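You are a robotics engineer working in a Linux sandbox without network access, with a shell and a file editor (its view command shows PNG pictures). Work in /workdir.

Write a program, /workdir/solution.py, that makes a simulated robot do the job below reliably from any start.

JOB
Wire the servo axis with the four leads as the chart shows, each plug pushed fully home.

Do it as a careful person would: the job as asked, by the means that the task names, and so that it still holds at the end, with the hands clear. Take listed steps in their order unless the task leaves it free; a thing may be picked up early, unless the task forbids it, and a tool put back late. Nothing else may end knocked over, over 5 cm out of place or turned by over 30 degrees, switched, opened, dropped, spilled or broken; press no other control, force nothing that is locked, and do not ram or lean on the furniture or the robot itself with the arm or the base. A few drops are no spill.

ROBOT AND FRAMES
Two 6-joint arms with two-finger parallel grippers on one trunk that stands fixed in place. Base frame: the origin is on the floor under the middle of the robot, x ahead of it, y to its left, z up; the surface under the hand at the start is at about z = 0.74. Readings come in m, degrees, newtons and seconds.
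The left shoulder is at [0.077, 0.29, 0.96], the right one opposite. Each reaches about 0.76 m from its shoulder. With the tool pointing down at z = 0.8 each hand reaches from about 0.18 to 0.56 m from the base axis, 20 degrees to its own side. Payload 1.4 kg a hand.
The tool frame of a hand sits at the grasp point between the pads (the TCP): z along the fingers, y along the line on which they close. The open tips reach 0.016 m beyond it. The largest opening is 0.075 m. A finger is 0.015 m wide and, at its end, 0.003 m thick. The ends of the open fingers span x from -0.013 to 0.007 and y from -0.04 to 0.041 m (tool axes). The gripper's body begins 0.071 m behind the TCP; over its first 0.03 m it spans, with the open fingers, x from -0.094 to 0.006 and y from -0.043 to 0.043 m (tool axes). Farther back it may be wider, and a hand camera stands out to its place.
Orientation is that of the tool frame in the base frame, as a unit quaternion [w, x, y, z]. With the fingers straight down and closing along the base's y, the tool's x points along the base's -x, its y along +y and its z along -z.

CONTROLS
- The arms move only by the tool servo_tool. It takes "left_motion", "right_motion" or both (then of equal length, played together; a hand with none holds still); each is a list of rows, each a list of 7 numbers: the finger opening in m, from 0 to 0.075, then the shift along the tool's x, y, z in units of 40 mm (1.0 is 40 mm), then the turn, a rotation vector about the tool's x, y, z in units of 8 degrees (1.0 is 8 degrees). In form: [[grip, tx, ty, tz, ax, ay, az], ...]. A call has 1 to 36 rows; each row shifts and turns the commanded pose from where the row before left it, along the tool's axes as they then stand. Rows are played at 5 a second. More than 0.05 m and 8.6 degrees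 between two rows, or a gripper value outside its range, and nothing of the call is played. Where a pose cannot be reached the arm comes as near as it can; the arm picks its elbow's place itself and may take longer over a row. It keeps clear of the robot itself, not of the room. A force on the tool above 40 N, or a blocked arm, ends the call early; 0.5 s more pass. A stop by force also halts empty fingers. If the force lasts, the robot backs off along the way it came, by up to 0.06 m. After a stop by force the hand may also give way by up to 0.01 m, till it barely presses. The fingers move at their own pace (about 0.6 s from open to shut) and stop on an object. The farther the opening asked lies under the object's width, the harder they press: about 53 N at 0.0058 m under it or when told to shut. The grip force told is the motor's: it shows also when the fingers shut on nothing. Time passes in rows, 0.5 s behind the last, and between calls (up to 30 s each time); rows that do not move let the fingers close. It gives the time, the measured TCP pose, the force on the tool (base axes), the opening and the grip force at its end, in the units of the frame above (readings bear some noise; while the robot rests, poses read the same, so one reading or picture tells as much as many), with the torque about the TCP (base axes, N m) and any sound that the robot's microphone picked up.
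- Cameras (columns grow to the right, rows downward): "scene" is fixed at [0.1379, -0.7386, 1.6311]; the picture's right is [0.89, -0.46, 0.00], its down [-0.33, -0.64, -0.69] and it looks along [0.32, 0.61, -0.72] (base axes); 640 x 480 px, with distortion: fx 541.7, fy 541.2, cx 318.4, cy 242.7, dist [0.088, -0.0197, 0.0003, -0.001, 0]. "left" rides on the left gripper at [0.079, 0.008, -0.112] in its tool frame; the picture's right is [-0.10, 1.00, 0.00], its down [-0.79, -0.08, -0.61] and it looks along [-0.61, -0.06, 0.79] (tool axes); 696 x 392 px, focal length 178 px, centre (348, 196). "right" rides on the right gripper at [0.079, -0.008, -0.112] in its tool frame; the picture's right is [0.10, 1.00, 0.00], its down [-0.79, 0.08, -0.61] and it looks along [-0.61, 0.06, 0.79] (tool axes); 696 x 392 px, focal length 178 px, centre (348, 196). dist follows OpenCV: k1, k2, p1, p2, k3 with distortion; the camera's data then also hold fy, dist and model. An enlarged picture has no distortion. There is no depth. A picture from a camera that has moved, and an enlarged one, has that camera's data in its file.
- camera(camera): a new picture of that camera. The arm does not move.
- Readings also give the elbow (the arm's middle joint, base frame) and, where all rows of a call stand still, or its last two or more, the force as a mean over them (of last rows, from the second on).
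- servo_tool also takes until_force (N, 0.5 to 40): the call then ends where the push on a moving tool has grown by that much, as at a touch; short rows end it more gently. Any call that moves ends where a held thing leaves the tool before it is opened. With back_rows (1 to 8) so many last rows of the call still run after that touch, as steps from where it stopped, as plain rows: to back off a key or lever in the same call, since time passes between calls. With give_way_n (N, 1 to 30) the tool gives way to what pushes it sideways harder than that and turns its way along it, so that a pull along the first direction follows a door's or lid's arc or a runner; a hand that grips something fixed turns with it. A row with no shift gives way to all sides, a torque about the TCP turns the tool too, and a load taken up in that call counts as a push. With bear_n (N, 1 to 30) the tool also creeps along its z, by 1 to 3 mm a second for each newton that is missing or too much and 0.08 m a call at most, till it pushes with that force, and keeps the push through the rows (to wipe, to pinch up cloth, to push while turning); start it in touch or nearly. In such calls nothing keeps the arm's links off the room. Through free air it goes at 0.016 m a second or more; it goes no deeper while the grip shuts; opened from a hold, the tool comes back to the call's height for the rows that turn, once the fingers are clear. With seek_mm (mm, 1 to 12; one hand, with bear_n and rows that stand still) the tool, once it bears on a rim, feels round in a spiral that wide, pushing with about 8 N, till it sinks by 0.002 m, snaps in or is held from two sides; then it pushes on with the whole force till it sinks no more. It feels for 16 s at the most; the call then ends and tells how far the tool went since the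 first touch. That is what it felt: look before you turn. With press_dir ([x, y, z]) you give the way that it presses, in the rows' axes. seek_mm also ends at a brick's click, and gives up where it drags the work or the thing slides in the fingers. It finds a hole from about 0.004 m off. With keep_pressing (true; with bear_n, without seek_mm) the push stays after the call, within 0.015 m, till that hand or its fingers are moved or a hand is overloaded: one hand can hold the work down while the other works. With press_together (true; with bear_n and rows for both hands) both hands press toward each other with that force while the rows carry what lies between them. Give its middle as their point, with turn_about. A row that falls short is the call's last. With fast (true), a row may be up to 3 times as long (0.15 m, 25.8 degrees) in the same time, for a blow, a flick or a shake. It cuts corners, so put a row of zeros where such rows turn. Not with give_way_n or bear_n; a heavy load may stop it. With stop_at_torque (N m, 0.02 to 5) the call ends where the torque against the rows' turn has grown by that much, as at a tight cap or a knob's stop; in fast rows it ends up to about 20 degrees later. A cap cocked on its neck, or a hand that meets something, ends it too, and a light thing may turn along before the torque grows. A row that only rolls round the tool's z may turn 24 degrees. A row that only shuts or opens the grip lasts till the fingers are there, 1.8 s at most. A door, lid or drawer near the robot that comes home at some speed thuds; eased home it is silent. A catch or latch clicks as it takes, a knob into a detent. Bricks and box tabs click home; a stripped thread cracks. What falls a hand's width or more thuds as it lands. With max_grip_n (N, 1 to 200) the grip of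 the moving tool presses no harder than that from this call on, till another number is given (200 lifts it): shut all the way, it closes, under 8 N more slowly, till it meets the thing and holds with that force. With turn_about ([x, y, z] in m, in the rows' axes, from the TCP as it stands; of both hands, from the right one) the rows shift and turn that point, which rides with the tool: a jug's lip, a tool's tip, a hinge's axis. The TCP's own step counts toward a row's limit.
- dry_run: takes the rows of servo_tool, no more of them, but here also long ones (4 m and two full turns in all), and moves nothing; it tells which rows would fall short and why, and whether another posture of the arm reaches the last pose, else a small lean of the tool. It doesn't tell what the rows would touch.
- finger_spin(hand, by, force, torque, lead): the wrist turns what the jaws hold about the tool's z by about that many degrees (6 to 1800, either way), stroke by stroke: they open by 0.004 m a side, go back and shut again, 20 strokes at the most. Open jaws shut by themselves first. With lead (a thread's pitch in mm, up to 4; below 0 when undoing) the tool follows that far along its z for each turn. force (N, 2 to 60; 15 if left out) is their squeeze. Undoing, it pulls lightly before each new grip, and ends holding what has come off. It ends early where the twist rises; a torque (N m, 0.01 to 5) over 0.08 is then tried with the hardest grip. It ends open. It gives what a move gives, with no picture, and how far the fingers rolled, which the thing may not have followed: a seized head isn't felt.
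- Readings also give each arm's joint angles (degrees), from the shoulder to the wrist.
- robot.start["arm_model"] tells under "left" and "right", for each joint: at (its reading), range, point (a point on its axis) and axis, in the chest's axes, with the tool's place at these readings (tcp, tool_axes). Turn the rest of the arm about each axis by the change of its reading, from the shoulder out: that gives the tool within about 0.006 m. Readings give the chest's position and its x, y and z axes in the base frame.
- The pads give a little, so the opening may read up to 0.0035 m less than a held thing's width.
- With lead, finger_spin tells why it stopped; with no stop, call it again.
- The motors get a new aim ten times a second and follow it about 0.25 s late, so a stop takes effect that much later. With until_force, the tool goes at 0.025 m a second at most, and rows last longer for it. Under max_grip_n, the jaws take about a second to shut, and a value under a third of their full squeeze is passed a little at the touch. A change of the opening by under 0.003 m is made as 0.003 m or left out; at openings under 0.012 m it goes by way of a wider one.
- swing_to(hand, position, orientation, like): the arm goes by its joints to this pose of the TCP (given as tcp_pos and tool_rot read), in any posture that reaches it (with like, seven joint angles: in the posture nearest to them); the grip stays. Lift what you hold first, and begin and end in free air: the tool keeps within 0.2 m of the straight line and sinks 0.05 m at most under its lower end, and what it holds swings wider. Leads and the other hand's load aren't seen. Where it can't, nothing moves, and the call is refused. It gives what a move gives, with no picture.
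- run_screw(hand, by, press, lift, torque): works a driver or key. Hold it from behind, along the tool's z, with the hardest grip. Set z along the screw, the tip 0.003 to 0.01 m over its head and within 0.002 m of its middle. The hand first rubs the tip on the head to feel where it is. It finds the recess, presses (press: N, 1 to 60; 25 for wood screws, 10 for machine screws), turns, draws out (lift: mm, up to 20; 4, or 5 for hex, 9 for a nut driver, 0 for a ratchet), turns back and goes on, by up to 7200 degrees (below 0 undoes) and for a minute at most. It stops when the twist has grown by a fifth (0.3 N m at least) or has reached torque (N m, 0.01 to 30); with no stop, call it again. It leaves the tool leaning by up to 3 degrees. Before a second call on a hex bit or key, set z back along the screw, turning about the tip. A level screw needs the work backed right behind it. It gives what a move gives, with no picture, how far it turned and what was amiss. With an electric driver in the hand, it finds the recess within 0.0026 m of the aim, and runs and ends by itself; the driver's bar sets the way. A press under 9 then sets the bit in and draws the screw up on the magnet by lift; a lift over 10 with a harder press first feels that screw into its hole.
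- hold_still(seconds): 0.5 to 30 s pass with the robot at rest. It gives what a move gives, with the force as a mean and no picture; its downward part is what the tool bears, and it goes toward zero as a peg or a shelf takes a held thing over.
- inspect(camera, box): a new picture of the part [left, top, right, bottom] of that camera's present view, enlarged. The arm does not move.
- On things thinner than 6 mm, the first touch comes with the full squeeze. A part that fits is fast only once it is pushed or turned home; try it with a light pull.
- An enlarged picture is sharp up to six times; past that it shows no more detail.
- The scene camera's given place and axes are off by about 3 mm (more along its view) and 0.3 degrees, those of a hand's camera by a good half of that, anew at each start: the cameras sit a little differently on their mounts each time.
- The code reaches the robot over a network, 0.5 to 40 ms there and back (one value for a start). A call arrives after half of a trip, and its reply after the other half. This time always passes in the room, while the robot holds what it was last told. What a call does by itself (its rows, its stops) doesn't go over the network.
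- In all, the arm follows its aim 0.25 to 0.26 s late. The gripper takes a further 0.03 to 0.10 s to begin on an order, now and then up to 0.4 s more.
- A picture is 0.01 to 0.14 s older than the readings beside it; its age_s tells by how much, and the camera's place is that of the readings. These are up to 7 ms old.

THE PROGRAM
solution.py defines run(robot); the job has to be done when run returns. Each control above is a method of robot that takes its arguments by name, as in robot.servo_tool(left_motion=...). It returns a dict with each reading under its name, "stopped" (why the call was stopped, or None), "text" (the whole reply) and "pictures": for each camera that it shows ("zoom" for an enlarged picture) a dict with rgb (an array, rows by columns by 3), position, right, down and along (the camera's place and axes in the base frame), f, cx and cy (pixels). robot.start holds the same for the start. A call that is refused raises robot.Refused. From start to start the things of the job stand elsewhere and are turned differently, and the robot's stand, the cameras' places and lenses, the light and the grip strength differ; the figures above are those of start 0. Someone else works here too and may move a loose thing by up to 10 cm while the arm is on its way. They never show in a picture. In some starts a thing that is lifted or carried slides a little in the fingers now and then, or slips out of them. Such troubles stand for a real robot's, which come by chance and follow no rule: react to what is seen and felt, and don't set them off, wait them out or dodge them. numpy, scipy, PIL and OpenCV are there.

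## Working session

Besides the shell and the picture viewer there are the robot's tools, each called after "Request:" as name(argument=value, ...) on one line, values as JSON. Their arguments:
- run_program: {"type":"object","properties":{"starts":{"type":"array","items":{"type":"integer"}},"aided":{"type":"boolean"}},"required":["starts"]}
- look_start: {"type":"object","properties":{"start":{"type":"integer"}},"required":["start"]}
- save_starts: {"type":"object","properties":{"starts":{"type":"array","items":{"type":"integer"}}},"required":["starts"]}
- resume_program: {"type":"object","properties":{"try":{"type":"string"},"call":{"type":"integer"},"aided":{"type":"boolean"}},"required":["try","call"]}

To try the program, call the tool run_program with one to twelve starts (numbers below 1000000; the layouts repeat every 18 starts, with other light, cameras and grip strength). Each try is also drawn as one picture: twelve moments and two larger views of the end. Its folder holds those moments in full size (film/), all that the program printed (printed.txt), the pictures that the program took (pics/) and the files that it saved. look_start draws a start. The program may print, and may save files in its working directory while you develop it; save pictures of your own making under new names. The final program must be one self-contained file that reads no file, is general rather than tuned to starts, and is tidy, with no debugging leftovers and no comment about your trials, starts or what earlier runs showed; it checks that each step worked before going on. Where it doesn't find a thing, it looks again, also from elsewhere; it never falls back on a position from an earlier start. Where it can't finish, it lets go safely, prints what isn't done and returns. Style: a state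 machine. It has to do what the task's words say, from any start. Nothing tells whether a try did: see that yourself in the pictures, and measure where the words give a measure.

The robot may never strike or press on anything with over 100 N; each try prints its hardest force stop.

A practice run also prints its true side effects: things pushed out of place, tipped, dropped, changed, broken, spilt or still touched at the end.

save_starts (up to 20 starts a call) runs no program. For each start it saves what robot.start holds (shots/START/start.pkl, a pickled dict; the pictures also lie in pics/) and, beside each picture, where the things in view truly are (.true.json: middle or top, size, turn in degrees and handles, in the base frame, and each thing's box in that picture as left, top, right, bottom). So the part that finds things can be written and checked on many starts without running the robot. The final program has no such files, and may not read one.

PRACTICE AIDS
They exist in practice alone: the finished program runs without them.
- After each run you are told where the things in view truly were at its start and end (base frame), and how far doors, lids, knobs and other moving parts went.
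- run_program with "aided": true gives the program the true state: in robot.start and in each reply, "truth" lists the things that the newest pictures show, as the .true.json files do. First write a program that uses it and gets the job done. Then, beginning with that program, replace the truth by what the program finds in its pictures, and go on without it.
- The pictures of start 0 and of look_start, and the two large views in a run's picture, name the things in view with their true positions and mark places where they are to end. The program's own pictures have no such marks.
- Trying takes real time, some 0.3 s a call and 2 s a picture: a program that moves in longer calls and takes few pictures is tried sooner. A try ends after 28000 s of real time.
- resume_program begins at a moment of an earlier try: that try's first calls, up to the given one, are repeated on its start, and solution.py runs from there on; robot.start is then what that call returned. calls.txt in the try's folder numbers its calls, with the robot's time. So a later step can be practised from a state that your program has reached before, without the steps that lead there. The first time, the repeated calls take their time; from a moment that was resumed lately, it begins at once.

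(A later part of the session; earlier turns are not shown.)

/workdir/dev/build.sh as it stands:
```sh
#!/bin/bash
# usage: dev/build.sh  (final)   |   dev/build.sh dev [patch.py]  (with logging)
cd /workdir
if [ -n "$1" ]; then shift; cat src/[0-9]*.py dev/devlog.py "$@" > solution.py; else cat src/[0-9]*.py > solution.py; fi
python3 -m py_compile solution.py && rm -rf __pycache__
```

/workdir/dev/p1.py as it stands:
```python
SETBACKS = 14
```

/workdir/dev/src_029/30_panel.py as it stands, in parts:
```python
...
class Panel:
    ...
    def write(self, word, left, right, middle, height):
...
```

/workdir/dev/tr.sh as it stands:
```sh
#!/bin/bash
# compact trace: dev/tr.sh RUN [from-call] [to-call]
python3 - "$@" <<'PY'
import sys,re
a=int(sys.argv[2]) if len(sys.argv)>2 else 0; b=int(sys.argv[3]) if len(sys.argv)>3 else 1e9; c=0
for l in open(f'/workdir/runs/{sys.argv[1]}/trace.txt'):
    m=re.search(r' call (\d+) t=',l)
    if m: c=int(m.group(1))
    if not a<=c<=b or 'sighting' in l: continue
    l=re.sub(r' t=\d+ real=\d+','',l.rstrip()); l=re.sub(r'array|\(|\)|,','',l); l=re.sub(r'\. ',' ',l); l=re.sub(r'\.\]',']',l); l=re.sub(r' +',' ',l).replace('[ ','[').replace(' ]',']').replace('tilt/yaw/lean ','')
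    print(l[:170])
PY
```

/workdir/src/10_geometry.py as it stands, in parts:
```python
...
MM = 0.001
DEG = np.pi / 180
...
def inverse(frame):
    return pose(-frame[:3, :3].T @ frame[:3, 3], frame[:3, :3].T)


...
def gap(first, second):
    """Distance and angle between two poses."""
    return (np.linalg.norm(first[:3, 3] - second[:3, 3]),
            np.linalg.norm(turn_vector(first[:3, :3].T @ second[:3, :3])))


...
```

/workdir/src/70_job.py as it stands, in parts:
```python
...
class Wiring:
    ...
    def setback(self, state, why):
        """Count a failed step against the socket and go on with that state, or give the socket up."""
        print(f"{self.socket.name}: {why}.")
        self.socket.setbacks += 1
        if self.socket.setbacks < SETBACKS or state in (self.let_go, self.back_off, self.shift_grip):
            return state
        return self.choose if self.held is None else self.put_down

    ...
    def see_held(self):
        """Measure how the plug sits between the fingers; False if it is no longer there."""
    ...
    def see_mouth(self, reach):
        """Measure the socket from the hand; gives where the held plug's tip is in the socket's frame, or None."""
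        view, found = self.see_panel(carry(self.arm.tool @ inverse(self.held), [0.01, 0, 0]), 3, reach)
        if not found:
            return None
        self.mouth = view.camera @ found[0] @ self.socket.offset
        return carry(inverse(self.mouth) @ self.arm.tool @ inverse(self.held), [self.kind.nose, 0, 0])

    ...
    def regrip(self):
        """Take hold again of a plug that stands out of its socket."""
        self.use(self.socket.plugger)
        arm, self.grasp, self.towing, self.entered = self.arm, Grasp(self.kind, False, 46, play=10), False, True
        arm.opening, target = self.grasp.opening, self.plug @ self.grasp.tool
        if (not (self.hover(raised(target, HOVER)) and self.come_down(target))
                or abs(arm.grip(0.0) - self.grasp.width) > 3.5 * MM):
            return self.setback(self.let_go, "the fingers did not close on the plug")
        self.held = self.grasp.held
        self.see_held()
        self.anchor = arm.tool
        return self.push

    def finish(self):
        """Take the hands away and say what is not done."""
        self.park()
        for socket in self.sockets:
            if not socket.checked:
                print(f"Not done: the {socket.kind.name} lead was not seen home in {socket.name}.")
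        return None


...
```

```bash
cd /workdir && ls runs | tail -5; dev/tr.sh 034_start19 | grep -n -A40 "^REGRIP" | head -70; sed -n 1,349p src/40_plug.py
```

```text
030_start8
031_start19
032_start19
033_start19
034_start19
28:REGRIP controller NET call 301
29- held 305 True tip [-21 0.4 2.1] [57 1.5 -0.3] w 0.0139 0.51
30-PUSH controller NET call 305
31- mouth 307 [10.9 -0.8 -9.5] [-1.5 -10.3 0] F [-3.2 -1.1 -1.5] true [462 22 784] -1 93
32- mouth 309 [12 -0.9 -4.2] [-0.7 -0.1 -0.1] F [-4 -1.6 1.2] true [462 22 783] 0 96
33- mouth 311 [12 -0.9 -4.2] [-0.6 -0.3 -0.2] F [-4.4 0.5 2.8] true [462 22 783] 0 95
34- mouth 313 [12 -0.9 -4.2] [-0.4 -0.6 -0.2] F [-4 -1 2.6] true [462 22 784] 1 95
35- mouth 315 [12 -1 -4.2] [-0.5 -0.6 -0.3] F [-5.7 0.2 2.8] true [462 22 784] 1 95
36-RELEASE controller NET call 315
37- after [462 22 784] 1 93 [467 -86 785] 0 90
38-CHECK controller NET call 318
39- proud 320 6.75 0.76
40- SETBACK the plug is not fully home
41:REGRIP controller NET call 320
42- held 327 True tip [-19.6 0.2 -1.3] [43 1.5 -1.2] w 0.0139 0.49
43-PUSH controller NET call 327
44- mouth 329 [7.4 -0.6 0.3] [-1.6 3.6 1.2] F [-5.8 -1.1 0.6] true [462 22 784] -1 93
45- mouth 331 [8.8 -0.7 0.2] [0.1 0.3 -0.5] F [-4 -0.7 -1.6] true [463 22 785] 1 90
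46- mouth 333 [9.5 -0.7 0.2] [0 0.3 -0.5] F [-3.8 -1.6 -0.9] true [464 22 785] 1 90
47- mouth 335 [11.3 -0.7 0.2] [-0.1 0.4 -0.3] F [-4.7 -1.4 -1.2] true [465 22 785] 1 90
48- ! 336 None ['heard: snap']
49- mouth 337 [13.5 -0.5 0.2] [-0.2 0.4 -0.3] F [-5.1 -0.5 -0.4] true [468 22 785] 1 90
50-Traceback most recent call last:
51- File "solution.py" line 1982 in run
52- state = state
53- File "solution.py" line 1934 in g
54- r = fself *a **k
55- File "solution.py" line 1930 in g
56- if _time.time - T0 > globals.get'WATCHDOG' 1900: raise RuntimeError'watchdog'
57- ^^^^^^^^^^^^^^^^^^^^^^^^^^^^^^
58-RuntimeError: watchdog
59-


# ---------------------------------------------------------------- the plugs
# A plug's frame has x along its nose, y across its width and z up, with the origin in the
# shoulder that lies against the panel once it is home. Sizes are in millimetres.

def box(begin, end, width, height, rounding=0.0):
    corners = np.array([(x, a * (width / 2 - rounding), b * (height / 2 - rounding))
                        for x in (begin + rounding, end - rounding) for a in (-1, 1) for b in (-1, 1)])
    if rounding:
        octant = np.array([(a, b, 4 - a - b) for a in range(5) for b in range(5 - a)], float)
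        octant *= rounding / np.linalg.norm(octant, axis=1, keepdims=True)
        corners = np.concatenate([corner + octant * np.sign(corner - corners.mean(0)) for corner in corners])
    return corners * MM


def lathe(*rings):
    """A round part from its rings, each as its place along x and its diameter."""
    around = np.linspace(0, 2 * np.pi, 32, endpoint=False)
    return np.concatenate([np.c_[np.full(32, x), d / 2 * np.cos(around), d / 2 * np.sin(around)]
                           for x, d in rings]) * MM


class Part:
    """A convex piece of a plug; look is "colour", "black" or "plain"."""

    def __init__(self, points, look):
        self.points, self.look = points, look
        self.planes = np.unique(ConvexHull(points).equations.round(6), axis=0)

    def hides(self, eye, points, grown):
        """Which points the part, grown by that much, hides from the eye."""
        start = self.planes[:, :3] @ eye + self.planes[:, 3] - grown
        rate = (points - eye) @ self.planes[:, :3].T
        with np.errstate(divide="ignore", invalid="ignore"):
            crossing = -start / rate
        enters = np.where(rate < 0, crossing, 0).max(axis=1)
        leaves = np.where(rate > 0, crossing, 1).min(axis=1)
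        return enters < leaves


class Kind:
    """The shape and colour of one lead's plugs."""

    def __init__(self, name, hues, tint, body, nose, *trim, is_round=False):
        self.name, self.hues, self.tint, self.is_round = name, hues, np.array(tint, np.float32), is_round
        self.width, self.height = np.ptp(body.points[:, 1:], axis=0)
        self.length, self.nose = -body.points[:, 0].min(), nose.points[:, 0].max()
        self.middle = np.array([-self.length / 2, 0, 0])
        rear = -self.length / MM
        self.parts = [body, nose, Part(lathe((rear, 8.2), (rear - 10.2, 5.6)), "black"), *trim]
        self.corners = box(rear, self.nose / MM, self.width / MM, self.height / MM)
        face = body.points[body.points[:, 0] < 0.7 * MM - self.length] * (0, 1, 1)
        self.rims = [Part(np.concatenate([face - [self.length + x, 0, 0] for x in (0, 0.1 * MM)]), "colour"),
                     Part(lathe((rear - 10.2, 5.6), (rear - 10.3, 5.6)), "black")]
        self.cable = Part(lathe((rear - 10.2, 4), (rear - 22, 4)), "colour")

    def covers(self, plug, place):
        """Whether the place lies on a plug with that pose, as seen from above."""
        x, y, _ = carry(inverse(upright(plug, self)[0]), place)
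        return -self.length - 8 * MM < x < self.nose + 5 * MM and abs(y) < self.width / 2 + 3 * MM

    def mask(self, view, slack=0):
        """Where the picture has this lead's colour; burnt-out pixels may be off in hue by the slack."""
        hue, saturation, value = cv2.split(cv2.cvtColor(view.rgb, cv2.COLOR_RGB2HSV))
        low, high = self.hues
        vivid = (saturation > np.interp(value, (215, 245), (0.34, 0.22))) & (saturation * value > 22)
        coloured = ((hue - low) % 360 < high - low + slack * (value > 235)) & vivid
        return cv2.morphologyEx(coloured.astype(np.uint8), cv2.MORPH_CLOSE, np.ones((3, 3)))


KINDS = {kind.name: kind for kind in (
    Kind("red", (-20, 11), (1, -0.5, -0.5),
         Part(box(-28, 0, 22, 16, 2), "colour"), Part(box(0, 9.5, 16, 8.3), "colour")),
    Kind("green", (100, 165), (-0.6, 1, -0.4),
         Part(box(-28, 0, 15, 15, 2), "colour"), Part(box(0, 12.5, 12, 8.2), "plain")),
    Kind("yellow", (39, 68), (0.5, 0.5, -1),
         Part(box(-32, 0, 26, 15, 2), "colour"), Part(box(0, 8.5, 15, 5.7), "plain")),
    Kind("orange", (12, 38), (1, -0.2, -0.8),
         Part(lathe((-34, 14), (-23.8, 20), (-8.8, 20)), "colour"), Part(lathe((0, 11.8), (11.5, 11.8)), "plain"),
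         Part(lathe((-8.8, 20.2), (-0.4, 20.2)), "plain"), is_round=True),
)}


def outline_points(view, frame, kind, *more):
    """Points on the visible outlines of a plug's parts, their outward normals in the picture, and their parts."""
    eye = inverse(frame)[:3, 3]
    points, normals, owners = [], [], []
    for index, part in enumerate([*kind.parts, *more]):
        pixels = view.pixels(frame, part.points)
        ring = cv2.convexHull(pixels.astype(np.float32), returnPoints=False).ravel()
        after = np.roll(ring, -1)
        edges = pixels[after] - pixels[ring]
        lengths = np.maximum(np.hypot(*edges.T), 1e-9)
        ends = np.cumsum(lengths)
        stations = np.arange(0.5, ends[-1], max(2.0, view.f / np.linalg.norm(eye) * 0.7 * MM))
        on = np.searchsorted(ends, stations)
        share = ((ends[on] - stations) / lengths[on])[:, None]
        found = share * part.points[ring[on]] + (1 - share) * part.points[after[on]]
        outward = edges[on][:, ::-1] * (1, -1) / lengths[on, None]
        outward *= np.sign(np.sum(outward * (pixels[ring[on]] - pixels.mean(0)), axis=1))[:, None]
        nearer = found + 0.6 * MM * (eye - found) / np.linalg.norm(eye)
        free = np.ones(len(found), bool)
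        for other in kind.parts:
            if other is not part:
                free &= ~other.hides(eye, nearer, 0.1 * MM)
        points.append(found[free])
        normals.append(outward[free])
        owners.append(np.full(free.sum(), index))
    return np.concatenate(points), np.concatenate(normals), np.concatenate(owners)


def find_edges(view, frame, kind, reach):
    """Look across the plug's outline for the picture's edges, up to reach pixels to either side.

    Gives the outline's points, normals and parts, the edges' pixels and how clear each edge is (0 to 1).
    """
    points, normals, owners = outline_points(view, frame, kind)
    pixels = view.pixels(frame, points)
    inside = view.holds(pixels, 3)
    points, normals, owners, pixels = points[inside], normals[inside], owners[inside], pixels[inside]
    if len(points) == 0:
        return points, normals, owners, pixels, np.zeros(0)
    steps = np.arange(-int(reach) - 4, int(reach) + 5)
    lines = pixels[:, None] + steps[:, None] * normals[:, None]
    along = (normals[:, ::-1] * (1, -1))[:, None]
    rgb = sum(sample(view.rgb, lines + side * along) for side in (-1, 0, 1)) / 3
    rgb = cv2.GaussianBlur(rgb, (5, 1), 0.9)
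    outer, inner = rgb[:, 3:-1] + rgb[:, 4:], rgb[:, 1:-3] + rgb[:, :-4]
    total = (outer + inner).mean(axis=2) + 40
    tinted = (inner - outer) @ kind.tint / total
    darker = (outer - inner).max(axis=2) / total * (inner.max(axis=2) < 1.1 * inner.min(axis=2) + 60)
    changed = np.abs((outer - inner).mean(axis=2)) / total
    looks = np.array([part.look for part in kind.parts])[owners][:, None]
    strength = np.where(looks == "colour", tinted, np.where(looks == "black", darker, changed))
    offsets = steps[2:-2]
    peaks = (strength[:, 1:-1] >= strength[:, :-2]) & (strength[:, 1:-1] >= strength[:, 2:])
    best = 1 + np.argmax(peaks * strength[:, 1:-1] / (1 + (offsets[1:-1] / reach) ** 2), axis=1)
    rows = np.arange(len(points))
    height = strength[rows, best]
    found = offsets[best] + peak_shift(strength[rows, best - 1], height, strength[rows, best + 1])
    clear = np.clip((height - 0.03) / 0.15, 0, 1) * peaks[rows, best - 1]
    return points, normals, owners, pixels + found[:, None] * normals, clear


def track_plug(view, frame, kind, prior, reach):
    """Fit the plug to the picture from a pose that is up to reach metres off.

    Gives the pose, and for the body and the nose the share of its visible outline that lies on an edge.
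    """
    sharpness = view.f / frame[2, 3]
    last = max(1.5, 0.5 * MM * sharpness)
    for search in np.r_[np.geomspace(max(reach * sharpness, last), last, 5), last]:
        points, normals, owners, targets, clear = find_edges(view, frame, kind, search)
        if np.sum(owners == 0) < 8:
            return frame, 0.0, 0.0
        plain = np.array([part.look == "plain" for part in kind.parts])[owners]
        weights = clear * np.where(plain, 0.5 if search < 1.5 * MM * sharpness else 0.1, 1.0) / 4
        frame, miss = fit_pose(view, frame, points, targets, normals, weights, max(search / 4, 0.5), prior)
    borne = np.clip(3 * clear, 0, 1) * (np.abs(miss) < last)
    return frame, borne[owners == 0].mean(), (borne[owners == 1].sum() + 4) / (np.sum(owners == 1) + 8)


class Ground:
    """A square of the table as a picture shows it: where it has a lead's colour, is dark, or can be seen at all."""

    GAINS = {"colour": (2, -0.5, -1), "black": (-0.5, 2.5, -1), "plain": (-1, 0, 0), "around": (-0.4, 0, 0)}
    STENCIL = 52 * MM

    def __init__(self, view, kind, room, centre, reach, step, thickness=None):
        self.view, self.kind, self.step, self.eye = view, kind, step, view.camera[:3, 3]
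        self.border = round(self.STENCIL / step)
        offsets = step * np.arange(-round(reach / step) - self.border, round(reach / step) + self.border + 1)
        height = max(centre[2], TABLE_Z + (thickness or kind.height) / 2)
        self.spots = np.stack(np.meshgrid(centre[0] + offsets, centre[1] + offsets, height), -1)[:, :, 0]
        pixels = view.pixels(inverse(view.camera), self.spots)
        seen = view.holds(pixels) & ~room.hides(self.eye, self.spots) & (np.abs(self.spots[..., 0] - 0.54) < 0.34)
        own, brightness = sample(kind.mask(view), pixels) * seen, sample(view.rgb.max(axis=2), pixels)
        own = np.maximum(own, sample(kind.mask(view, 35), pixels) * seen * cv2.dilate(own, self.disc(18 * MM)))
        usual = np.percentile(brightness[own > 0], 70) if own.any() else 0
        gleam = brightness > min(max(0.95 * usual, 1.1 * np.median(brightness)), 245)
        own = np.maximum(own, gleam * cv2.morphologyEx(own, cv2.MORPH_CLOSE, self.disc(7 * MM)))
        dark = seen * (brightness < 0.4 * usual)
        self.maps = np.dstack([own, dark, seen]).astype(np.float32)

    def disc(self, diameter):
        return cv2.getStructuringElement(cv2.MORPH_ELLIPSE, (2 * round(diameter / self.step / 2) + 1,) * 2)

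    def thick_spots(self):
        """Places where the colour is too thick to be a cable alone, the thickest first."""
        disc = self.disc(12 * MM).astype(np.float32)
        density = cv2.filter2D(self.maps[..., 0], -1, disc / disc.sum())
        density += 0.3 * cv2.GaussianBlur(self.maps[..., 0], (0, 0), 7 * MM / self.step)
        found = []
        while density.max() > 0.85:
            found.append(self.spots[np.unravel_index(density.argmax(), density.shape)])
            density[np.linalg.norm(self.spots - found[-1], axis=2) < 14 * MM] = 0
        return found

    def cable_spots(self):
        """Level frames along the thin, clear stretches of the colour."""
        own = self.maps[..., 0] > 0
        depth = cv2.distanceTransform(own.astype(np.uint8), cv2.DIST_L2, 5)
        ridge = self.spots[own & (depth >= cv2.dilate(depth, np.ones((3, 3))))]
        coloured, frames = self.spots[own], []
        for spot in ridge:
            if all(np.linalg.norm(spot - frame[:3, 3]) > 8 * MM for frame in frames):
                near = coloured[np.linalg.norm(coloured - spot, axis=1) < 12 * MM, :2] - spot[:2]
                squares, axes = np.linalg.eigh(near.T @ near / len(near))
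                if squares[0] < (2.2 * MM) ** 2 and squares[1] > (5.5 * MM) ** 2:
                    frames.append(pose(spot, level(np.arctan2(axes[1, 1], axes[0, 1]))))
        return frames

    def cells(self, points):
        """The columns and rows in which the picture shows those points."""
        rays = points - self.eye
        flat = self.eye + rays * (self.spots[0, 0, 2] - self.eye[2]) / np.minimum(rays[..., 2:], -0.01)
        return (flat - self.spots[0, 0])[..., :2] / self.step

    def stencil(self, plug):
        """The gain of each map round a plug with that pose, scaled so that a perfect match gives about 1."""
        corner = self.cells(carry(plug, self.kind.middle)) - self.border
        parts, eye = self.kind.parts + [self.kind.cable], carry(inverse(plug), self.eye)
        labels = np.zeros((2 * self.border + 1,) * 2, np.uint8)
        for index in np.argsort([-abs(eye[0] - part.points[:, 0].mean()) for part in parts]):
            hull = cv2.convexHull(np.round(8 * (self.cells(carry(plug, parts[index].points)) - corner)).astype(np.int32))
            cv2.fillConvexPoly(labels, hull, int(index) + 2, shift=3)
        labels[(cv2.dilate(labels, self.disc(10 * MM)) > 0) & (cv2.dilate(labels, self.disc(2 * MM)) == 0)] = 1
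        gains = np.array([(0, 0, 0), self.GAINS["around"], *(self.GAINS[part.look] for part in parts)], np.float32)[labels]
        return gains / np.float32(np.sum(gains[..., 0] > 0) + np.sum(gains[..., 1] > 0))

    def likeness(self, plug):
        middle = tuple(map(float, self.cells(carry(plug, self.kind.middle))))
        return np.sum(self.stencil(plug) * cv2.getRectSubPix(self.maps, (2 * self.border + 1,) * 2, middle))

    def likely(self, attitudes, count):
        """The few poses with these attitudes that cover the colours best."""
        spots = self.spots[self.border:-self.border, self.border:-self.border]
        centre = spots.mean(axis=(0, 1))
        remote = 0.3 * np.linalg.norm(spots - centre, axis=2) / 0.05
        found = []
        for axes in attitudes:
            plug = pose(centre, axes) @ pose(-self.kind.middle)
            scores = cv2.matchTemplate(self.maps, self.stencil(plug), cv2.TM_CCORR) - remote
            best = np.unravel_index(scores.argmax(), scores.shape)
            found.append((scores[best], pose(spots[best] - centre) @ plug))
        chosen = []
        for _, plug in sorted(found, key=lambda entry: -entry[0]):
            if len(chosen) < count and all(gap(plug, other)[0] > 0.012 or gap(plug, other)[1] > 25 * DEG for other in chosen):
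                chosen.append(plug)
        return chosen

    def plug(self, expected=None):
        """The pose of the plug that lies about the middle of the square, or None.

        An expected attitude is tried first. Most plugs lie flat, so other attitudes have to fit clearly better.
        """
        def all_round(pitches, rolls):
            return [level(*np.radians([heading, pitch, roll])) for heading in range(0, 360, 12) for pitch in pitches
                    for roll in rolls if roll == 0 or not self.kind.is_round]

        rounds = [(all_round([0], [0]), 0.0), (all_round([0], [90]), 0.06),
                  (all_round([-25, 25], [0, 90]) + all_round([0], [-40, 40]), 0.15)]
        if expected is not None:
            rounds.insert(0, ([level(heading * DEG) @ expected[:3, :3] for heading in (-8, 0, 8)], -0.12))
        camera, best, support, found = self.view.camera, 1.4, 0.0, None
        for attitudes, handicap in rounds:
            if handicap > 0.1 and support > 0.85:
                break
            for guess in self.likely(attitudes, 3):
                guess = inverse(camera) @ guess
                frame, body, nose = track_plug(self.view, guess, self.kind, (guess, spread_of(6, 10)), 4 * MM)
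                score = self.likeness(camera @ frame) + body + 0.4 * nose - handicap
                if score > best:
                    best, support, found = score, body, camera @ frame
        return found


class Edges:
    """How clearly the picture changes across a direction: in any way, and away from a lead's colour."""

    def __init__(self, view, tint, blur):
        smooth = np.log(cv2.GaussianBlur(view.rgb, (0, 0), blur) + 12)
        down, right = (blur * np.gradient(smooth, axis=axis) for axis in (0, 1))
        self.tensor = np.dstack([(a * b).sum(axis=2) for a, b in ((right, right), (right, down), (down, down))])
        self.fading = -np.dstack([right @ tint, down @ tint])

    def across(self, pixels, normals, coloured):
        """How clear an edge lies at each point of an outline; from -0.2 to 1."""
        xx, xy, yy = np.moveaxis(sample(self.tensor, pixels), -1, 0)
        x, y = normals.T
        square = np.maximum(xx * x * x + 2 * xy * x * y + yy * y * y, 0)
        change = np.maximum(np.sqrt(square) - np.sqrt(np.maximum(xx + yy - square, 0)), 0)
        fading = np.sum(sample(self.fading, pixels) * normals, axis=-1)
        change, fading = change / (change + 0.06), np.maximum(fading / (np.abs(fading) + 0.02), -0.2)
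        return np.where(coloured, 0.3 * change + 0.7 * fading, change)


def held_plug(view, kind, expected):
    """The pose in the view of the plug between the fingers, and how clearly it shows (0 to 1).

    It may have slid along the pads or turned about the grip; less often it is wedged askew.
    """
    def frame_at(shift, angles):
        return expected @ pose(kind.middle + shift, level(*angles)) @ pose(-kind.middle)

    # blur in mm; then steps, and their number to either side, for x, y, z in mm and yaw, pitch, roll in degrees
    stages = ((0.4, (3, 0.6, 0.6, 5, 4, 0), (2, 1, 16, 2, 8, 0)), (0.3, (2, 0.4, 0.4, 2.5, 2, 4), (1, 2, 2, 1, 1, 3)),
              (0.17, (1, 0.2, 0.2, 1, 1, 1.3), (3, 3, 5, 2, 3, 1)))
    best, sharpness = np.zeros(6), view.f / expected[2, 3]
    count = len(outline_points(view, expected, kind)[0])
    for blur, steps, halves in stages:
        edges, found = Edges(view, kind.tint, blur * MM * sharpness), []
        ranges = [middle + step * np.arange(-half, half + 1)
                  for middle, step, half in zip(best, np.multiply(steps, spread_of(1, 1)), halves)]
        shifts = grid(*ranges[:3])
        for angles in grid(*ranges[3:5], [0] if kind.is_round else ranges[5]):
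            frame = frame_at(best[:3], angles)
            points, normals, owners = outline_points(view, frame, kind, *kind.rims)
            apart = cdist(*[view.pixels(frame, points)] * 2) > 1.2 * MM * sharpness
            single = np.all(apart | (owners[:, None] <= owners), axis=1)
            pixels = view.pixels(expected, carry(inverse(expected) @ frame, points[single]) + (shifts - best[:3])[:, None])
            clear = edges.across(pixels, normals[single], owners[single] == 0)
            slid = (shifts[:, 0] / 0.004) ** 2 + (shifts[:, 2] / 0.003) ** 2 + (angles[1] / (5 * DEG)) ** 2
            askew = np.sum((angles[::2] / (2 * DEG)) ** 2)
            scores = (clear - 0.25).sum(axis=1) / count - 0.035 * np.log1p(slid) - 0.02 * np.log1p(askew)
            index = np.argmax(scores)
            found.append((scores[index], clear[index].mean(), *shifts[index], *angles))
        clarity, best = max(found)[1], np.array(max(found)[2:])
    return frame_at(best[:3], best[3:]), clarity


def proud_by(view, kind, home):
    """How far a plug stands out of the socket that has that pose in the view, and how clearly it shows."""
    edges = Edges(view, kind.tint, 0.3 * MM * view.f / home[2, 3])
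    points, normals, owners = outline_points(view, home, kind)
    points, normals, owners = (values[owners != 1] for values in (points, normals, owners))
    shifts = grid(np.arange(-12, 1.1, 0.25), np.arange(-1, 1.1, 0.25), 0) * MM
    clear = edges.across(view.pixels(home, points + shifts[:, None]), normals, owners == 0).mean(axis=1)
    return -shifts[clear.argmax(), 0], clear.max()


def upright(plug, kind):
    """The plug's frame, rolled by quarter turns so that z points up, and whether the plug lies on its side."""
    roll = np.arctan2(plug[2, 1], plug[2, 2])
    if kind.is_round:
        return plug @ pose(axes=level(0, 0, -roll)), False
    quarters = round(roll / (90 * DEG))
    return plug @ pose(axes=level(0, 0, -quarters * 90 * DEG)), quarters % 2 == 1
```

```bash
cd /workdir && python3 - <<'E'
p='src/70_job.py'; s=open(p).read()
old=s[s.index("        self.held = self.grasp.held\n        self.see_held()\n        self.anchor = arm.tool"):s.index("    def finish(self):")]
new='''        self.held, self.anchor, standing = self.grasp.held, arm.tool, inverse(self.mouth) @ self.plug
        if self.see_mouth(15) is None:
            return self.setback(self.let_go, "the socket cannot be made out")
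        self.held = guided = inverse(self.mouth @ standing) @ arm.tool
        self.see_held()
        distance, angle = gap(inverse(self.held), inverse(guided))
        if distance > 3 * MM or angle > 7 * DEG:
            self.held = guided
        return self.push

'''
s=s.replace(old,new); open(p,'w').write(s)
E
dev/build.sh dev dev/p1.py
```

```text
(no output)
```

Request:
run_program(starts=[17,35,26,44,37,32,18,29], aided=true)

```text
start 17: the program ran to its end; ended at 757 s after 383 calls; force stops 0; side effects: none; picture: runs/035_start17/film.png
truly, at the start (base frame, m): red power lead middle [0.688, 0.246, 0.744]; red plug middle [0.643, 0.341, 0.748], turned 0.0 degrees; red plug middle [0.733, 0.34, 0.748], turned 0.0 degrees; green network lead middle [0.53, 0.194, 0.743]; green plug middle [0.442, 0.266, 0.747], turned 27.0 degrees; green plug middle [0.521, 0.307, 0.747], turned 27.0 degrees; yellow encoder lead middle [0.431, -0.379, 0.743]; yellow plug middle [0.35, -0.455, 0.747], turned 157.0 degrees; yellow plug middle [0.432, -0.49, 0.747], turned 157.0 degrees; orange motor lead middle [0.635, -0.411, 0.745]; orange plug middle [0.681, -0.481, 0.75], turned -142.0 degrees; orange plug middle [0.752, -0.425, 0.75], turned -142.0 degrees
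truly, at the end (base frame, m): red power lead middle [0.428, -0.002, 0.773]; red plug middle [0.516, 0.092, 0.785], turned -89.0 degrees; red plug middle [0.516, -0.093, 0.785], turned -90.0 degrees; green network lead middle [0.416, -0.082, 0.767]; green plug middle [0.518, -0.028, 0.785], turned -90.0 degrees; green plug middle [0.517, -0.136, 0.785], turned -90.0 degrees; yellow encoder lead middle [0.414, -0.273, 0.768]; yellow plug middle [0.513, -0.325, 0.785], turned -90.0 degrees; yellow plug middle [0.513, -0.222, 0.785], turned -90.0 degrees; orange motor lead middle [0.428, -0.35, 0.776]; orange plug middle [0.514, -0.369, 0.785], turned -90.0 degrees; orange plug middle [0.514, -0.265, 0.785], turned -90.0 degrees
done 8 real 1180s setbacks 1 grip

start 35: the program ran to its end; ended at 786 s after 396 calls; force stops 0; side effects: none; picture: runs/035_start35/film.png
truly, at the start (base frame, m): red power lead middle [0.688, 0.246, 0.744]; red plug middle [0.643, 0.341, 0.748], turned 0.0 degrees; red plug middle [0.733, 0.34, 0.748], turned 0.0 degrees; green network lead middle [0.53, 0.194, 0.743]; green plug middle [0.442, 0.266, 0.747], turned 27.0 degrees; green plug middle [0.521, 0.307, 0.747], turned 27.0 degrees; yellow encoder lead middle [0.431, -0.379, 0.743]; yellow plug middle [0.35, -0.455, 0.747], turned 157.0 degrees; yellow plug middle [0.432, -0.49, 0.747], turned 157.0 degrees; orange motor lead middle [0.635, -0.411, 0.745]; orange plug middle [0.681, -0.481, 0.75], turned -142.0 degrees; orange plug middle [0.752, -0.425, 0.75], turned -142.0 degrees
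truly, at the end (base frame, m): red power lead middle [0.428, -0.002, 0.774]; red plug middle [0.516, 0.092, 0.785], turned -90.0 degrees; red plug middle [0.516, -0.093, 0.785], turned -90.0 degrees; green network lead middle [0.416, -0.082, 0.767]; green plug middle [0.517, -0.028, 0.785], turned -90.0 degrees; green plug middle [0.517, -0.136, 0.785], turned -90.0 degrees; yellow encoder lead middle [0.414, -0.274, 0.767]; yellow plug middle [0.513, -0.325, 0.786], turned -90.0 degrees; yellow plug middle [0.513, -0.222, 0.785], turned -90.0 degrees; orange motor lead middle [0.428, -0.349, 0.774]; orange plug middle [0.514, -0.369, 0.785], turned -90.0 degrees; orange plug middle [0.514, -0.265, 0.785], turned -90.0 degrees
done 8 real 1216s setbacks 2 align find

start 26: the program ran to its end; ended at 1034 s after 535 calls; force stops 0; side effects: none; picture: runs/035_start26/film.png
truly, at the start (base frame, m): red power lead middle [0.552, 0.244, 0.746]; red plug middle [0.451, 0.288, 0.748], turned 3.0 degrees; red plug middle [0.541, 0.293, 0.748], turned 3.0 degrees; green network lead middle [0.476, 0.289, 0.743]; green plug middle [0.439, 0.39, 0.747], turned 1.0 degrees; green plug middle [0.529, 0.392, 0.747], turned 1.0 degrees; yellow encoder lead middle [0.394, -0.368, 0.743]; yellow plug middle [0.34, -0.466, 0.747], turned 175.0 degrees; yellow plug middle [0.429, -0.474, 0.747], turned 175.0 degrees; orange motor lead middle [0.634, -0.313, 0.745]; orange plug middle [0.658, -0.39, 0.75], turned -158.0 degrees; orange plug middle [0.742, -0.356, 0.75], turned -158.0 degrees
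truly, at the end (base frame, m): red power lead middle [0.439, 0.078, 0.766]; red plug middle [0.516, 0.192, 0.785], turned -90.0 degrees; red plug middle [0.516, 0.007, 0.785], turned -91.0 degrees; green network lead middle [0.48, 0.022, 0.765]; green plug middle [0.518, 0.072, 0.785], turned 90.0 degrees; green plug middle [0.517, -0.036, 0.785], turned -90.0 degrees; yellow encoder lead middle [0.414, -0.173, 0.768]; yellow plug middle [0.513, -0.225, 0.785], turned -90.0 degrees; yellow plug middle [0.513, -0.122, 0.785], turned -90.0 degrees; orange motor lead middle [0.43, -0.252, 0.775]; orange plug middle [0.514, -0.269, 0.785], turned -90.0 degrees; orange plug middle [0.514, -0.165, 0.785], turned -90.0 degrees
done 8 real 1637s setbacks 13 find shift_grip put_down align put_down shift_grip put_down check reach reach reach find check

start 44: the program ran to its end; ended at 1293 s after 639 calls; force stops 0; side effects: none; picture: runs/035_start44/film.png
truly, at the start (base frame, m): red power lead middle [0.552, 0.244, 0.746]; red plug middle [0.451, 0.288, 0.748], turned 3.0 degrees; red plug middle [0.541, 0.293, 0.748], turned 3.0 degrees; green network lead middle [0.476, 0.289, 0.743]; green plug middle [0.439, 0.39, 0.747], turned 1.0 degrees; green plug middle [0.529, 0.392, 0.747], turned 1.0 degrees; yellow encoder lead middle [0.394, -0.368, 0.743]; yellow plug middle [0.34, -0.466, 0.747], turned 175.0 degrees; yellow plug middle [0.429, -0.474, 0.747], turned 175.0 degrees; orange motor lead middle [0.634, -0.313, 0.745]; orange plug middle [0.658, -0.39, 0.75], turned -158.0 degrees; orange plug middle [0.742, -0.356, 0.75], turned -158.0 degrees
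truly, at the end (base frame, m): red power lead middle [0.439, 0.078, 0.767]; red plug middle [0.516, 0.192, 0.785], turned -90.0 degrees; red plug middle [0.516, 0.007, 0.785], turned -90.0 degrees; green network lead middle [0.36, 0.019, 0.758]; green plug middle [0.256, 0.041, 0.64], turned 9.0 degrees; green plug middle [0.517, -0.036, 0.785], turned 88.0 degrees; yellow encoder lead middle [0.415, -0.174, 0.764]; yellow plug middle [0.513, -0.225, 0.785], turned -90.0 degrees; yellow plug middle [0.513, -0.122, 0.785], turned -90.0 degrees; orange motor lead middle [0.431, -0.253, 0.773]; orange plug middle [0.514, -0.269, 0.785], turned -90.0 degrees; orange plug middle [0.514, -0.165, 0.785], turned -90.0 degrees
Not done: the green lead was not seen home in controller NET.
done 7 real 1878s setbacks 17 find enter align find drag find find drag find drag find drag find find find find find

start 37: the program ran to its end; ended at 676 s after 345 calls; force stops 0; side effects: none; picture: runs/035_start37/film.png
truly, at the start (base frame, m): red power lead middle [0.436, 0.287, 0.744]; red plug middle [0.44, 0.399, 0.748], turned -26.0 degrees; red plug middle [0.521, 0.36, 0.748], turned -26.0 degrees; green network lead middle [0.551, 0.173, 0.79]; green plug middle [0.475, 0.225, 0.747], turned 17.0 degrees; yellow encoder lead middle [0.31, -0.359, 0.743]; yellow plug middle [0.292, -0.469, 0.747], turned -166.0 degrees; yellow plug middle [0.379, -0.447, 0.747], turned -166.0 degrees; orange motor lead middle [0.672, -0.328, 0.745]; orange plug middle [0.601, -0.416, 0.75], turned 164.0 degrees; orange plug middle [0.688, -0.44, 0.75], turned 165.0 degrees
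truly, at the end (base frame, m): red power lead middle [0.373, 0.049, 0.77]; red plug middle [0.466, 0.142, 0.785], turned -89.0 degrees; red plug middle [0.466, -0.043, 0.785], turned -90.0 degrees; green network lead middle [0.431, -0.057, 0.799]; green plug middle [0.468, 0.022, 0.785], turned -90.0 degrees; green plug middle [0.467, -0.086, 0.785], turned -90.0 degrees; yellow encoder lead middle [0.364, -0.224, 0.769]; yellow plug middle [0.463, -0.275, 0.785], turned -90.0 degrees; yellow plug middle [0.463, -0.172, 0.785], turned -90.0 degrees; orange motor lead middle [0.362, -0.267, 0.773]; orange plug middle [0.464, -0.319, 0.785], turned -90.0 degrees; orange plug middle [0.464, -0.215, 0.785], turned -90.0 degrees
done 8 real 1093s setbacks 0

start 32: the program ran to its end; ended at 1003 s after 518 calls; force stops 0; side effects: none; picture: runs/035_start32/film.png
truly, at the start (base frame, m): red power lead middle [0.624, 0.253, 0.754]; red plug middle [0.522, 0.308, 0.748], turned 30.0 degrees; red plug middle [0.6, 0.353, 0.748], turned 30.0 degrees; green network lead middle [0.524, 0.321, 0.743]; green plug middle [0.477, 0.424, 0.747], turned 1.0 degrees; green plug middle [0.567, 0.426, 0.747], turned 1.0 degrees; yellow encoder lead middle [0.539, -0.427, 0.743]; yellow plug middle [0.462, -0.508, 0.747], turned 160.0 degrees; yellow plug middle [0.546, -0.539, 0.747], turned 160.0 degrees; orange motor lead middle [0.577, -0.315, 0.745]; orange plug middle [0.551, -0.408, 0.75], turned -166.0 degrees; orange plug middle [0.638, -0.386, 0.75], turned -166.0 degrees
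truly, at the end (base frame, m): red power lead middle [0.424, 0.039, 0.745]; red plug middle [0.327, 0.031, 0.748], turned 15.0 degrees; red plug middle [0.377, 0.123, 0.748], turned 108.0 degrees; green network lead middle [0.368, 0.023, 0.764]; green plug middle [0.467, 0.072, 0.785], turned -90.0 degrees; green plug middle [0.467, -0.036, 0.785], turned -90.0 degrees; yellow encoder lead middle [0.398, -0.205, 0.763]; yellow plug middle [0.463, -0.225, 0.785], turned 91.0 degrees; yellow plug middle [0.462, -0.123, 0.785], turned -87.0 degrees; orange motor lead middle [0.423, -0.228, 0.761]; orange plug middle [0.464, -0.269, 0.785], turned -90.0 degrees; orange plug middle [0.463, -0.166, 0.785], turned -87.0 degrees; wiring chart middle [0.748, 0.036, 0.873], turned -95.0 degrees
Not done: the green lead was not seen home in drive IN.
Not done: the red lead was not seen home in drive 24 V.
Not done: the red lead was not seen home in supply OUT.
done 6 real 1840s setbacks 50 push align enter align check put_down align put_down find drag find drag find drag find drag find drag find drag find drag find drag find drag find dr

start 18: the program ran to its end; ended at 709 s after 351 calls; force stops 0; side effects: none; picture: runs/035_start18/film.png
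truly, at the start (base frame, m): red power lead middle [0.58, 0.233, 0.754]; red plug middle [0.521, 0.274, 0.748], turned 1.0 degrees; red plug middle [0.611, 0.275, 0.748], turned 1.0 degrees; green network lead middle [0.396, 0.279, 0.743]; green plug middle [0.375, 0.391, 0.747], turned -13.0 degrees; green plug middle [0.463, 0.371, 0.747], turned -13.0 degrees; yellow encoder lead middle [0.437, -0.272, 0.744]; yellow plug middle [0.4, -0.351, 0.747], turned 171.0 degrees; yellow plug middle [0.468, -0.384, 0.747], turned 171.0 degrees; orange motor lead middle [0.659, -0.407, 0.745]; orange plug middle [0.601, -0.471, 0.75], turned 143.0 degrees; orange plug middle [0.673, -0.525, 0.75], turned 143.0 degrees
truly, at the end (base frame, m): red power lead middle [0.419, 0.098, 0.787]; red plug middle [0.466, 0.192, 0.785], turned -89.0 degrees; red plug middle [0.466, 0.007, 0.785], turned -91.0 degrees; green network lead middle [0.368, 0.018, 0.763]; green plug middle [0.468, 0.072, 0.785], turned -90.0 degrees; green plug middle [0.468, -0.036, 0.785], turned -90.0 degrees; yellow encoder lead middle [0.372, -0.192, 0.769]; yellow plug middle [0.463, -0.225, 0.785], turned -90.0 degrees; yellow plug middle [0.463, -0.122, 0.785], turned -89.0 degrees; orange motor lead middle [0.376, -0.249, 0.771]; orange plug middle [0.464, -0.269, 0.785], turned -90.0 degrees; orange plug middle [0.464, -0.165, 0.785], turned -90.0 degrees
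solution.py:639: RuntimeWarning: divide by zero encountered in divide
  return gains / np.float32(np.sum(gains[..., 0] > 0) + np.sum(gains[..., 1] > 0))
solution.py:639: RuntimeWarning: invalid value encountered in divide
  return gains / np.float32(np.sum(gains[..., 0] > 0) + np.sum(gains[..., 1] > 0))
done 8 real 1119s setbacks 2 reach reach

start 29: the program ran to its end; ended at 801 s after 413 calls; force stops 0; side effects: none; picture: runs/035_start29/film.png
truly, at the start (base frame, m): red power lead middle [0.632, 0.349, 0.744]; red plug middle [0.646, 0.46, 0.748], turned -31.0 degrees; red plug middle [0.723, 0.413, 0.748], turned -31.0 degrees; green network lead middle [0.379, 0.282, 0.743]; green plug middle [0.328, 0.384, 0.747], turned 3.0 degrees; green plug middle [0.418, 0.389, 0.747], turned 3.0 degrees; yellow encoder lead middle [0.429, -0.33, 0.743]; yellow plug middle [0.371, -0.426, 0.747], turned 173.0 degrees; yellow plug middle [0.46, -0.437, 0.747], turned 173.0 degrees; orange plug middle [0.551, -0.362, 0.75], turned -158.0 degrees; orange plug middle [0.634, -0.328, 0.75], turned -157.0 degrees
truly, at the end (base frame, m): red power lead middle [0.373, 0.1, 0.77]; red plug middle [0.466, 0.192, 0.785], turned -90.0 degrees; red plug middle [0.466, 0.007, 0.785], turned -91.0 degrees; green network lead middle [0.367, 0.018, 0.766]; green plug middle [0.467, 0.072, 0.785], turned -90.0 degrees; green plug middle [0.467, -0.036, 0.785], turned -90.0 degrees; yellow encoder lead middle [0.366, -0.175, 0.762]; yellow plug middle [0.463, -0.225, 0.785], turned -90.0 degrees; yellow plug middle [0.463, -0.122, 0.785], turned -90.0 degrees; orange motor lead middle [0.402, -0.213, 0.779]; orange plug middle [0.464,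 -0.269, 0.785], turned -90.0 degrees; orange plug middle [0.464, -0.165, 0.785], turned -90.0 degrees
done 8 real 1289s setbacks 3 enter enter align
```

```bash
cd /workdir; python3 dev/sm.py 035_start32 035_start44 035_start26 | cut -c1-700
```

```text
035_start26
  drive ENC@34: Frg aE2P3 ok c-0.25
  motor ENC@63: Frg aE2P4 ok c-0.25
  drive MOTOR@92: F[no plug to take hold of] DRAGl FtrgDl Frg aE2P3 ok c-0.5
  motor MOTOR@149: Frg aE3P3 ok c-0.5 c-0.0 c-0.0 c-0.5
  drive IN@186: FrgDSg aE4P3 ok c-0.75
  controller NET@230: FrgDSl FrgDSl FrgDSl FrgDS[hand did not get behind plug]l FrgD[plug had to be laid down aga]Sg a[plug has slid in fingers]D[plug had to be laid down aga]S[hand did not get behind plug]l FrgD[plug had to be laid down aga]Sg aE2P4 ok c-0.5
  drive 24 V@366: FrgDSl FrgDSg aE3P2 ok c5.75[plug is not fully home] REGRIPP3 ok c-0.25
  supply OUT@446: Fr[fingers did not get down]l Fr[fingers did not get down]l Fr[fingers did not get down]l F[no plug to take hold of] DRAGl Frg aE2P3 ok c-0.0 c-0.25 c3.0[plug is not fully home]
  controller NET@512: REGRIPP5 ok c-0.25 c-0.25
035_start32
  drive ENC@34: FtrgDl Frg aE2P3 ok c0.75
  motor ENC@88: FrgDSgDSg aE8P[plug did not snap home]2b a[plug has slid in fingers]DSl Frg aE2P3 ok c-0.5
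  drive MOTOR@175: FrgDSgDSg aE[nose did not go in]11b a[plug has to be taken anew]DSl Frg aE3P2 ok c4.75[plug is not fully home] REGRIPP4 ok c-0.0
  motor MOTOR@288: FrgDSl FrgDSl FrgDSl F<stopped in row 9 (right hand): the h>rgDSl FrgD[plug had to be laid down aga]Sg a[plug has slid in fingers]D[plug had to be laid down aga]Sl Frg aE4P4 ok c-0.5 c0.5 c-0.0 c0.75
  drive IN@412: FtrgDl Frg aE2P4 ok c-0.0
  controller NET@460: FrgDSg aE2P4 ok c-0.25
  drive 24 V@496: FrgDSl F[no plug to take hold of] DRAG[no cable to take hold of] F[no plug to take hold of]t DRAG[no cable to take hold of] F[no plug to take hold of]t DRAG[no cable to take hold of] F[no plug to take hold of]t DRAG[no cable to take hold of] F[no plug to take hold of]t DRAG[no cable to take hold of] F[no plug to take hold of]t DRAG[no cable to take hold of] F[no plug to take hold of]t DRAG[no cable to take hold of]
  supply OUT@518: F[no plug to take hold of]t DRAG[no cable to take hold of] F[no plug to take hold of]t DRAG[no cable to take hold of] F[no plug to take hold of]t DRAG[no cable to take hold of] F[no plug to take hold of]t DRAG[no cable to take hold of] F[no plug to take hold of]t DRAG[no cable to take hold of] F[no plug to take hold of]t DRAG[no cable to take hold of] F[no plug to take hold of]t DRAG[no cable to take hold of]
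035_start44
  drive ENC@34: Frg aE6P4 ok c0.75
  motor ENC@73: Frg aE2P4 ok c-0.25
  drive MOTOR@103: F[no plug to take hold of] DRAGl FtrgDl Frg aE2P4 ok c-0.5
  motor MOTOR@162: Frg aE3P4 ok c-0.5 c0.75 c-0.0 c-0.5
  drive IN@201: FrgDSg aE[nose did not go in]11b a[plug has to be taken anew]DSl FrgDSl Frg aE2P3 ok c-0.5
  controller NET@303: F[no plug to take hold of] DRAG[fingers did not close on cab]l F[no plug to take hold of] DRAGl F[no plug to take hold of] DRAG[fingers did not close on cab]l F[no plug to take hold of] DRAG[fingers did not close on cab]l F[no plug to take hold of] DRAG[fingers did not close on cab]l F[no plug to take hold of] DRAGl F[no plug to take hold of] DRAGl F[no plug to take hold of] DRAGl F[no plug to take hold of] DRAGl F[no plug to take hold of]
  drive 24 V@560: FrgDSg aE3P4 ok c-0.25
  supply OUT@605: Frg aE2P4 ok c-0.75 c0.75 c-0.25
```

View /workdir/runs/035_start32/film.png

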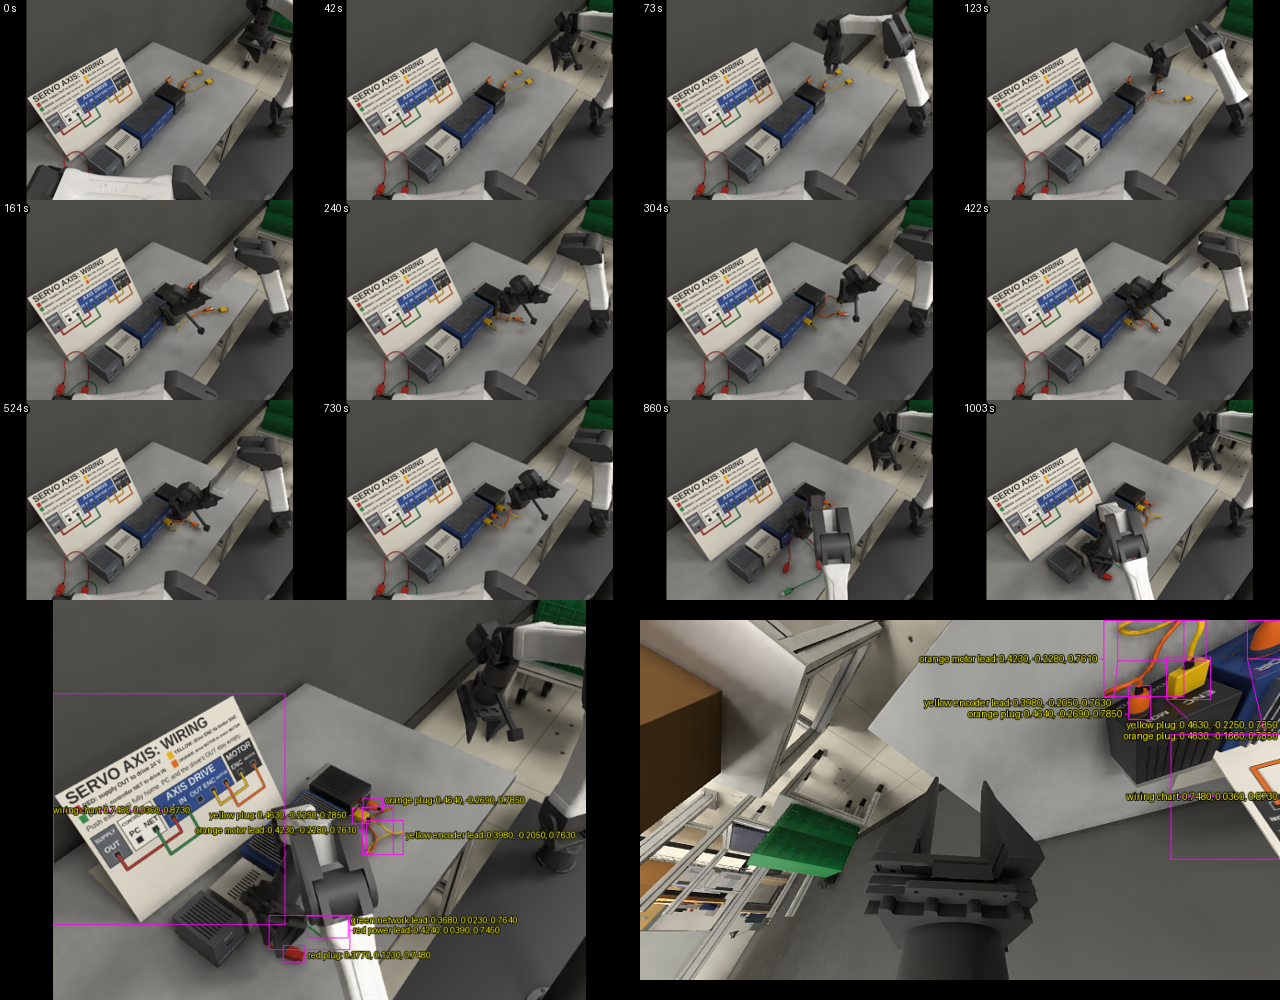

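```bash
cd /workdir && dev/tr.sh 035_start32 496 520 | head -50
```

```text
CHOOSE controller NET call 496
FIND drive 24 V call 496
 plug 501 [400.2 96.7 746.4] [108.2 1.3 0.6] true [[402 98 749] 109.0 92]
 plug 508 [327.2 18.4 750.2] [95 -2.1 3.4] true [[330 18 749] 96.0 89]
 grasp 46 0 0 True 18 False true [[330 18 749] 96.0 89 [402 98 749] 109.0 92]
REACH drive 24 V call 508
 plug 510 [399.4 98.3 748.8] [108.7 2 -0] true [[402 98 749] 109.0 92]
GRIP drive 24 V call 511
 held 514 True tip [-9.9 -0.3 3.5] [-47 0 1.3] w 0.0208 0.61
DRAW_OUT drive 24 V call 514
PUT_DOWN drive 24 V call 514
SHIFT_GRIP drive 24 V call 516
LET_GO drive 24 V call 516
FIND drive 24 V call 518
 no go [396.6 180.1 913.9] [180 0 180]
 no go [396.2 179.9 913.9] [155 0 180]
 no go [397 180.4 913.9] [-155 0 180]
 no go [395.7 179.9 913.9] [130 0 180]
 no go [397.1 180.9 913.9] [-130 0 180]
 no go [395.1 180.2 913.9] [100 0 180]
 no go [397 181.5 913.9] [-100 0 180]
 no go [503 330.2 913.9] [-110 0 180]
 no go [471.2 297.8 908.1] [-135 -15 180]
 no go [502.7 330.6 913.9] [-85 0 180]
 no go [460.5 313.8 908.1] [-160 -15 180]
 no go [502.3 330.9 913.9] [-60 0 180]
 no go [458 336.6 908.1] [170 -15 180]
 no go [382.7 368.8 913.9] [-160 0 180]
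 no go [382.3 368.4 913.9] [175 0 180]
 no go [382.9 369.3 913.9] [-135 0 180]
 no go [381.8 368.3 913.9] [150 0 180]
 no go [382.8 369.8 913.9] [-110 0 180]
 no go [381.2 368.4 913.9] [120 0 180]
 no go [382.5 370.3 913.9] [-80 0 180]
 no go [557 314.4 890.9] [-170 -30 180]
 no go [558.2 351.7 890.9] [165 -30 180]
 no go [571.7 280 890.9] [-145 -30 180]
 no go [575.1 385.1 890.9] [140 -30 180]
 no go [372.2 431.5 913.9] [180 0 180]
 no go [371.7 431.3 913.9] [155 0 180]
 no go [372.5 431.8 913.9] [-155 0 180]
 no go [371.2 431.3 913.9] [130 0 180]
 no go [372.7 432.3 913.9] [-130 0 180]
 no go [370.7 431.6 913.9] [100 0 180]
 no go [372.6 432.9 913.9] [-100 0 180]
 no go [393 191.5 913.9] [180 0 180]
 no go [392.5 191.3 913.9] [155 0 180]
 no go [393.3 191.9 913.9] [-155 0 180]
 no go [392 191.3 913.9] [130 0 180]
 no go [393.5 192.4 913.9] [-130 0 180]Traceback (most recent call last):
  File "<stdin>", line 8, in <module>
BrokenPipeError: [Errno 32] Broken pipe
```

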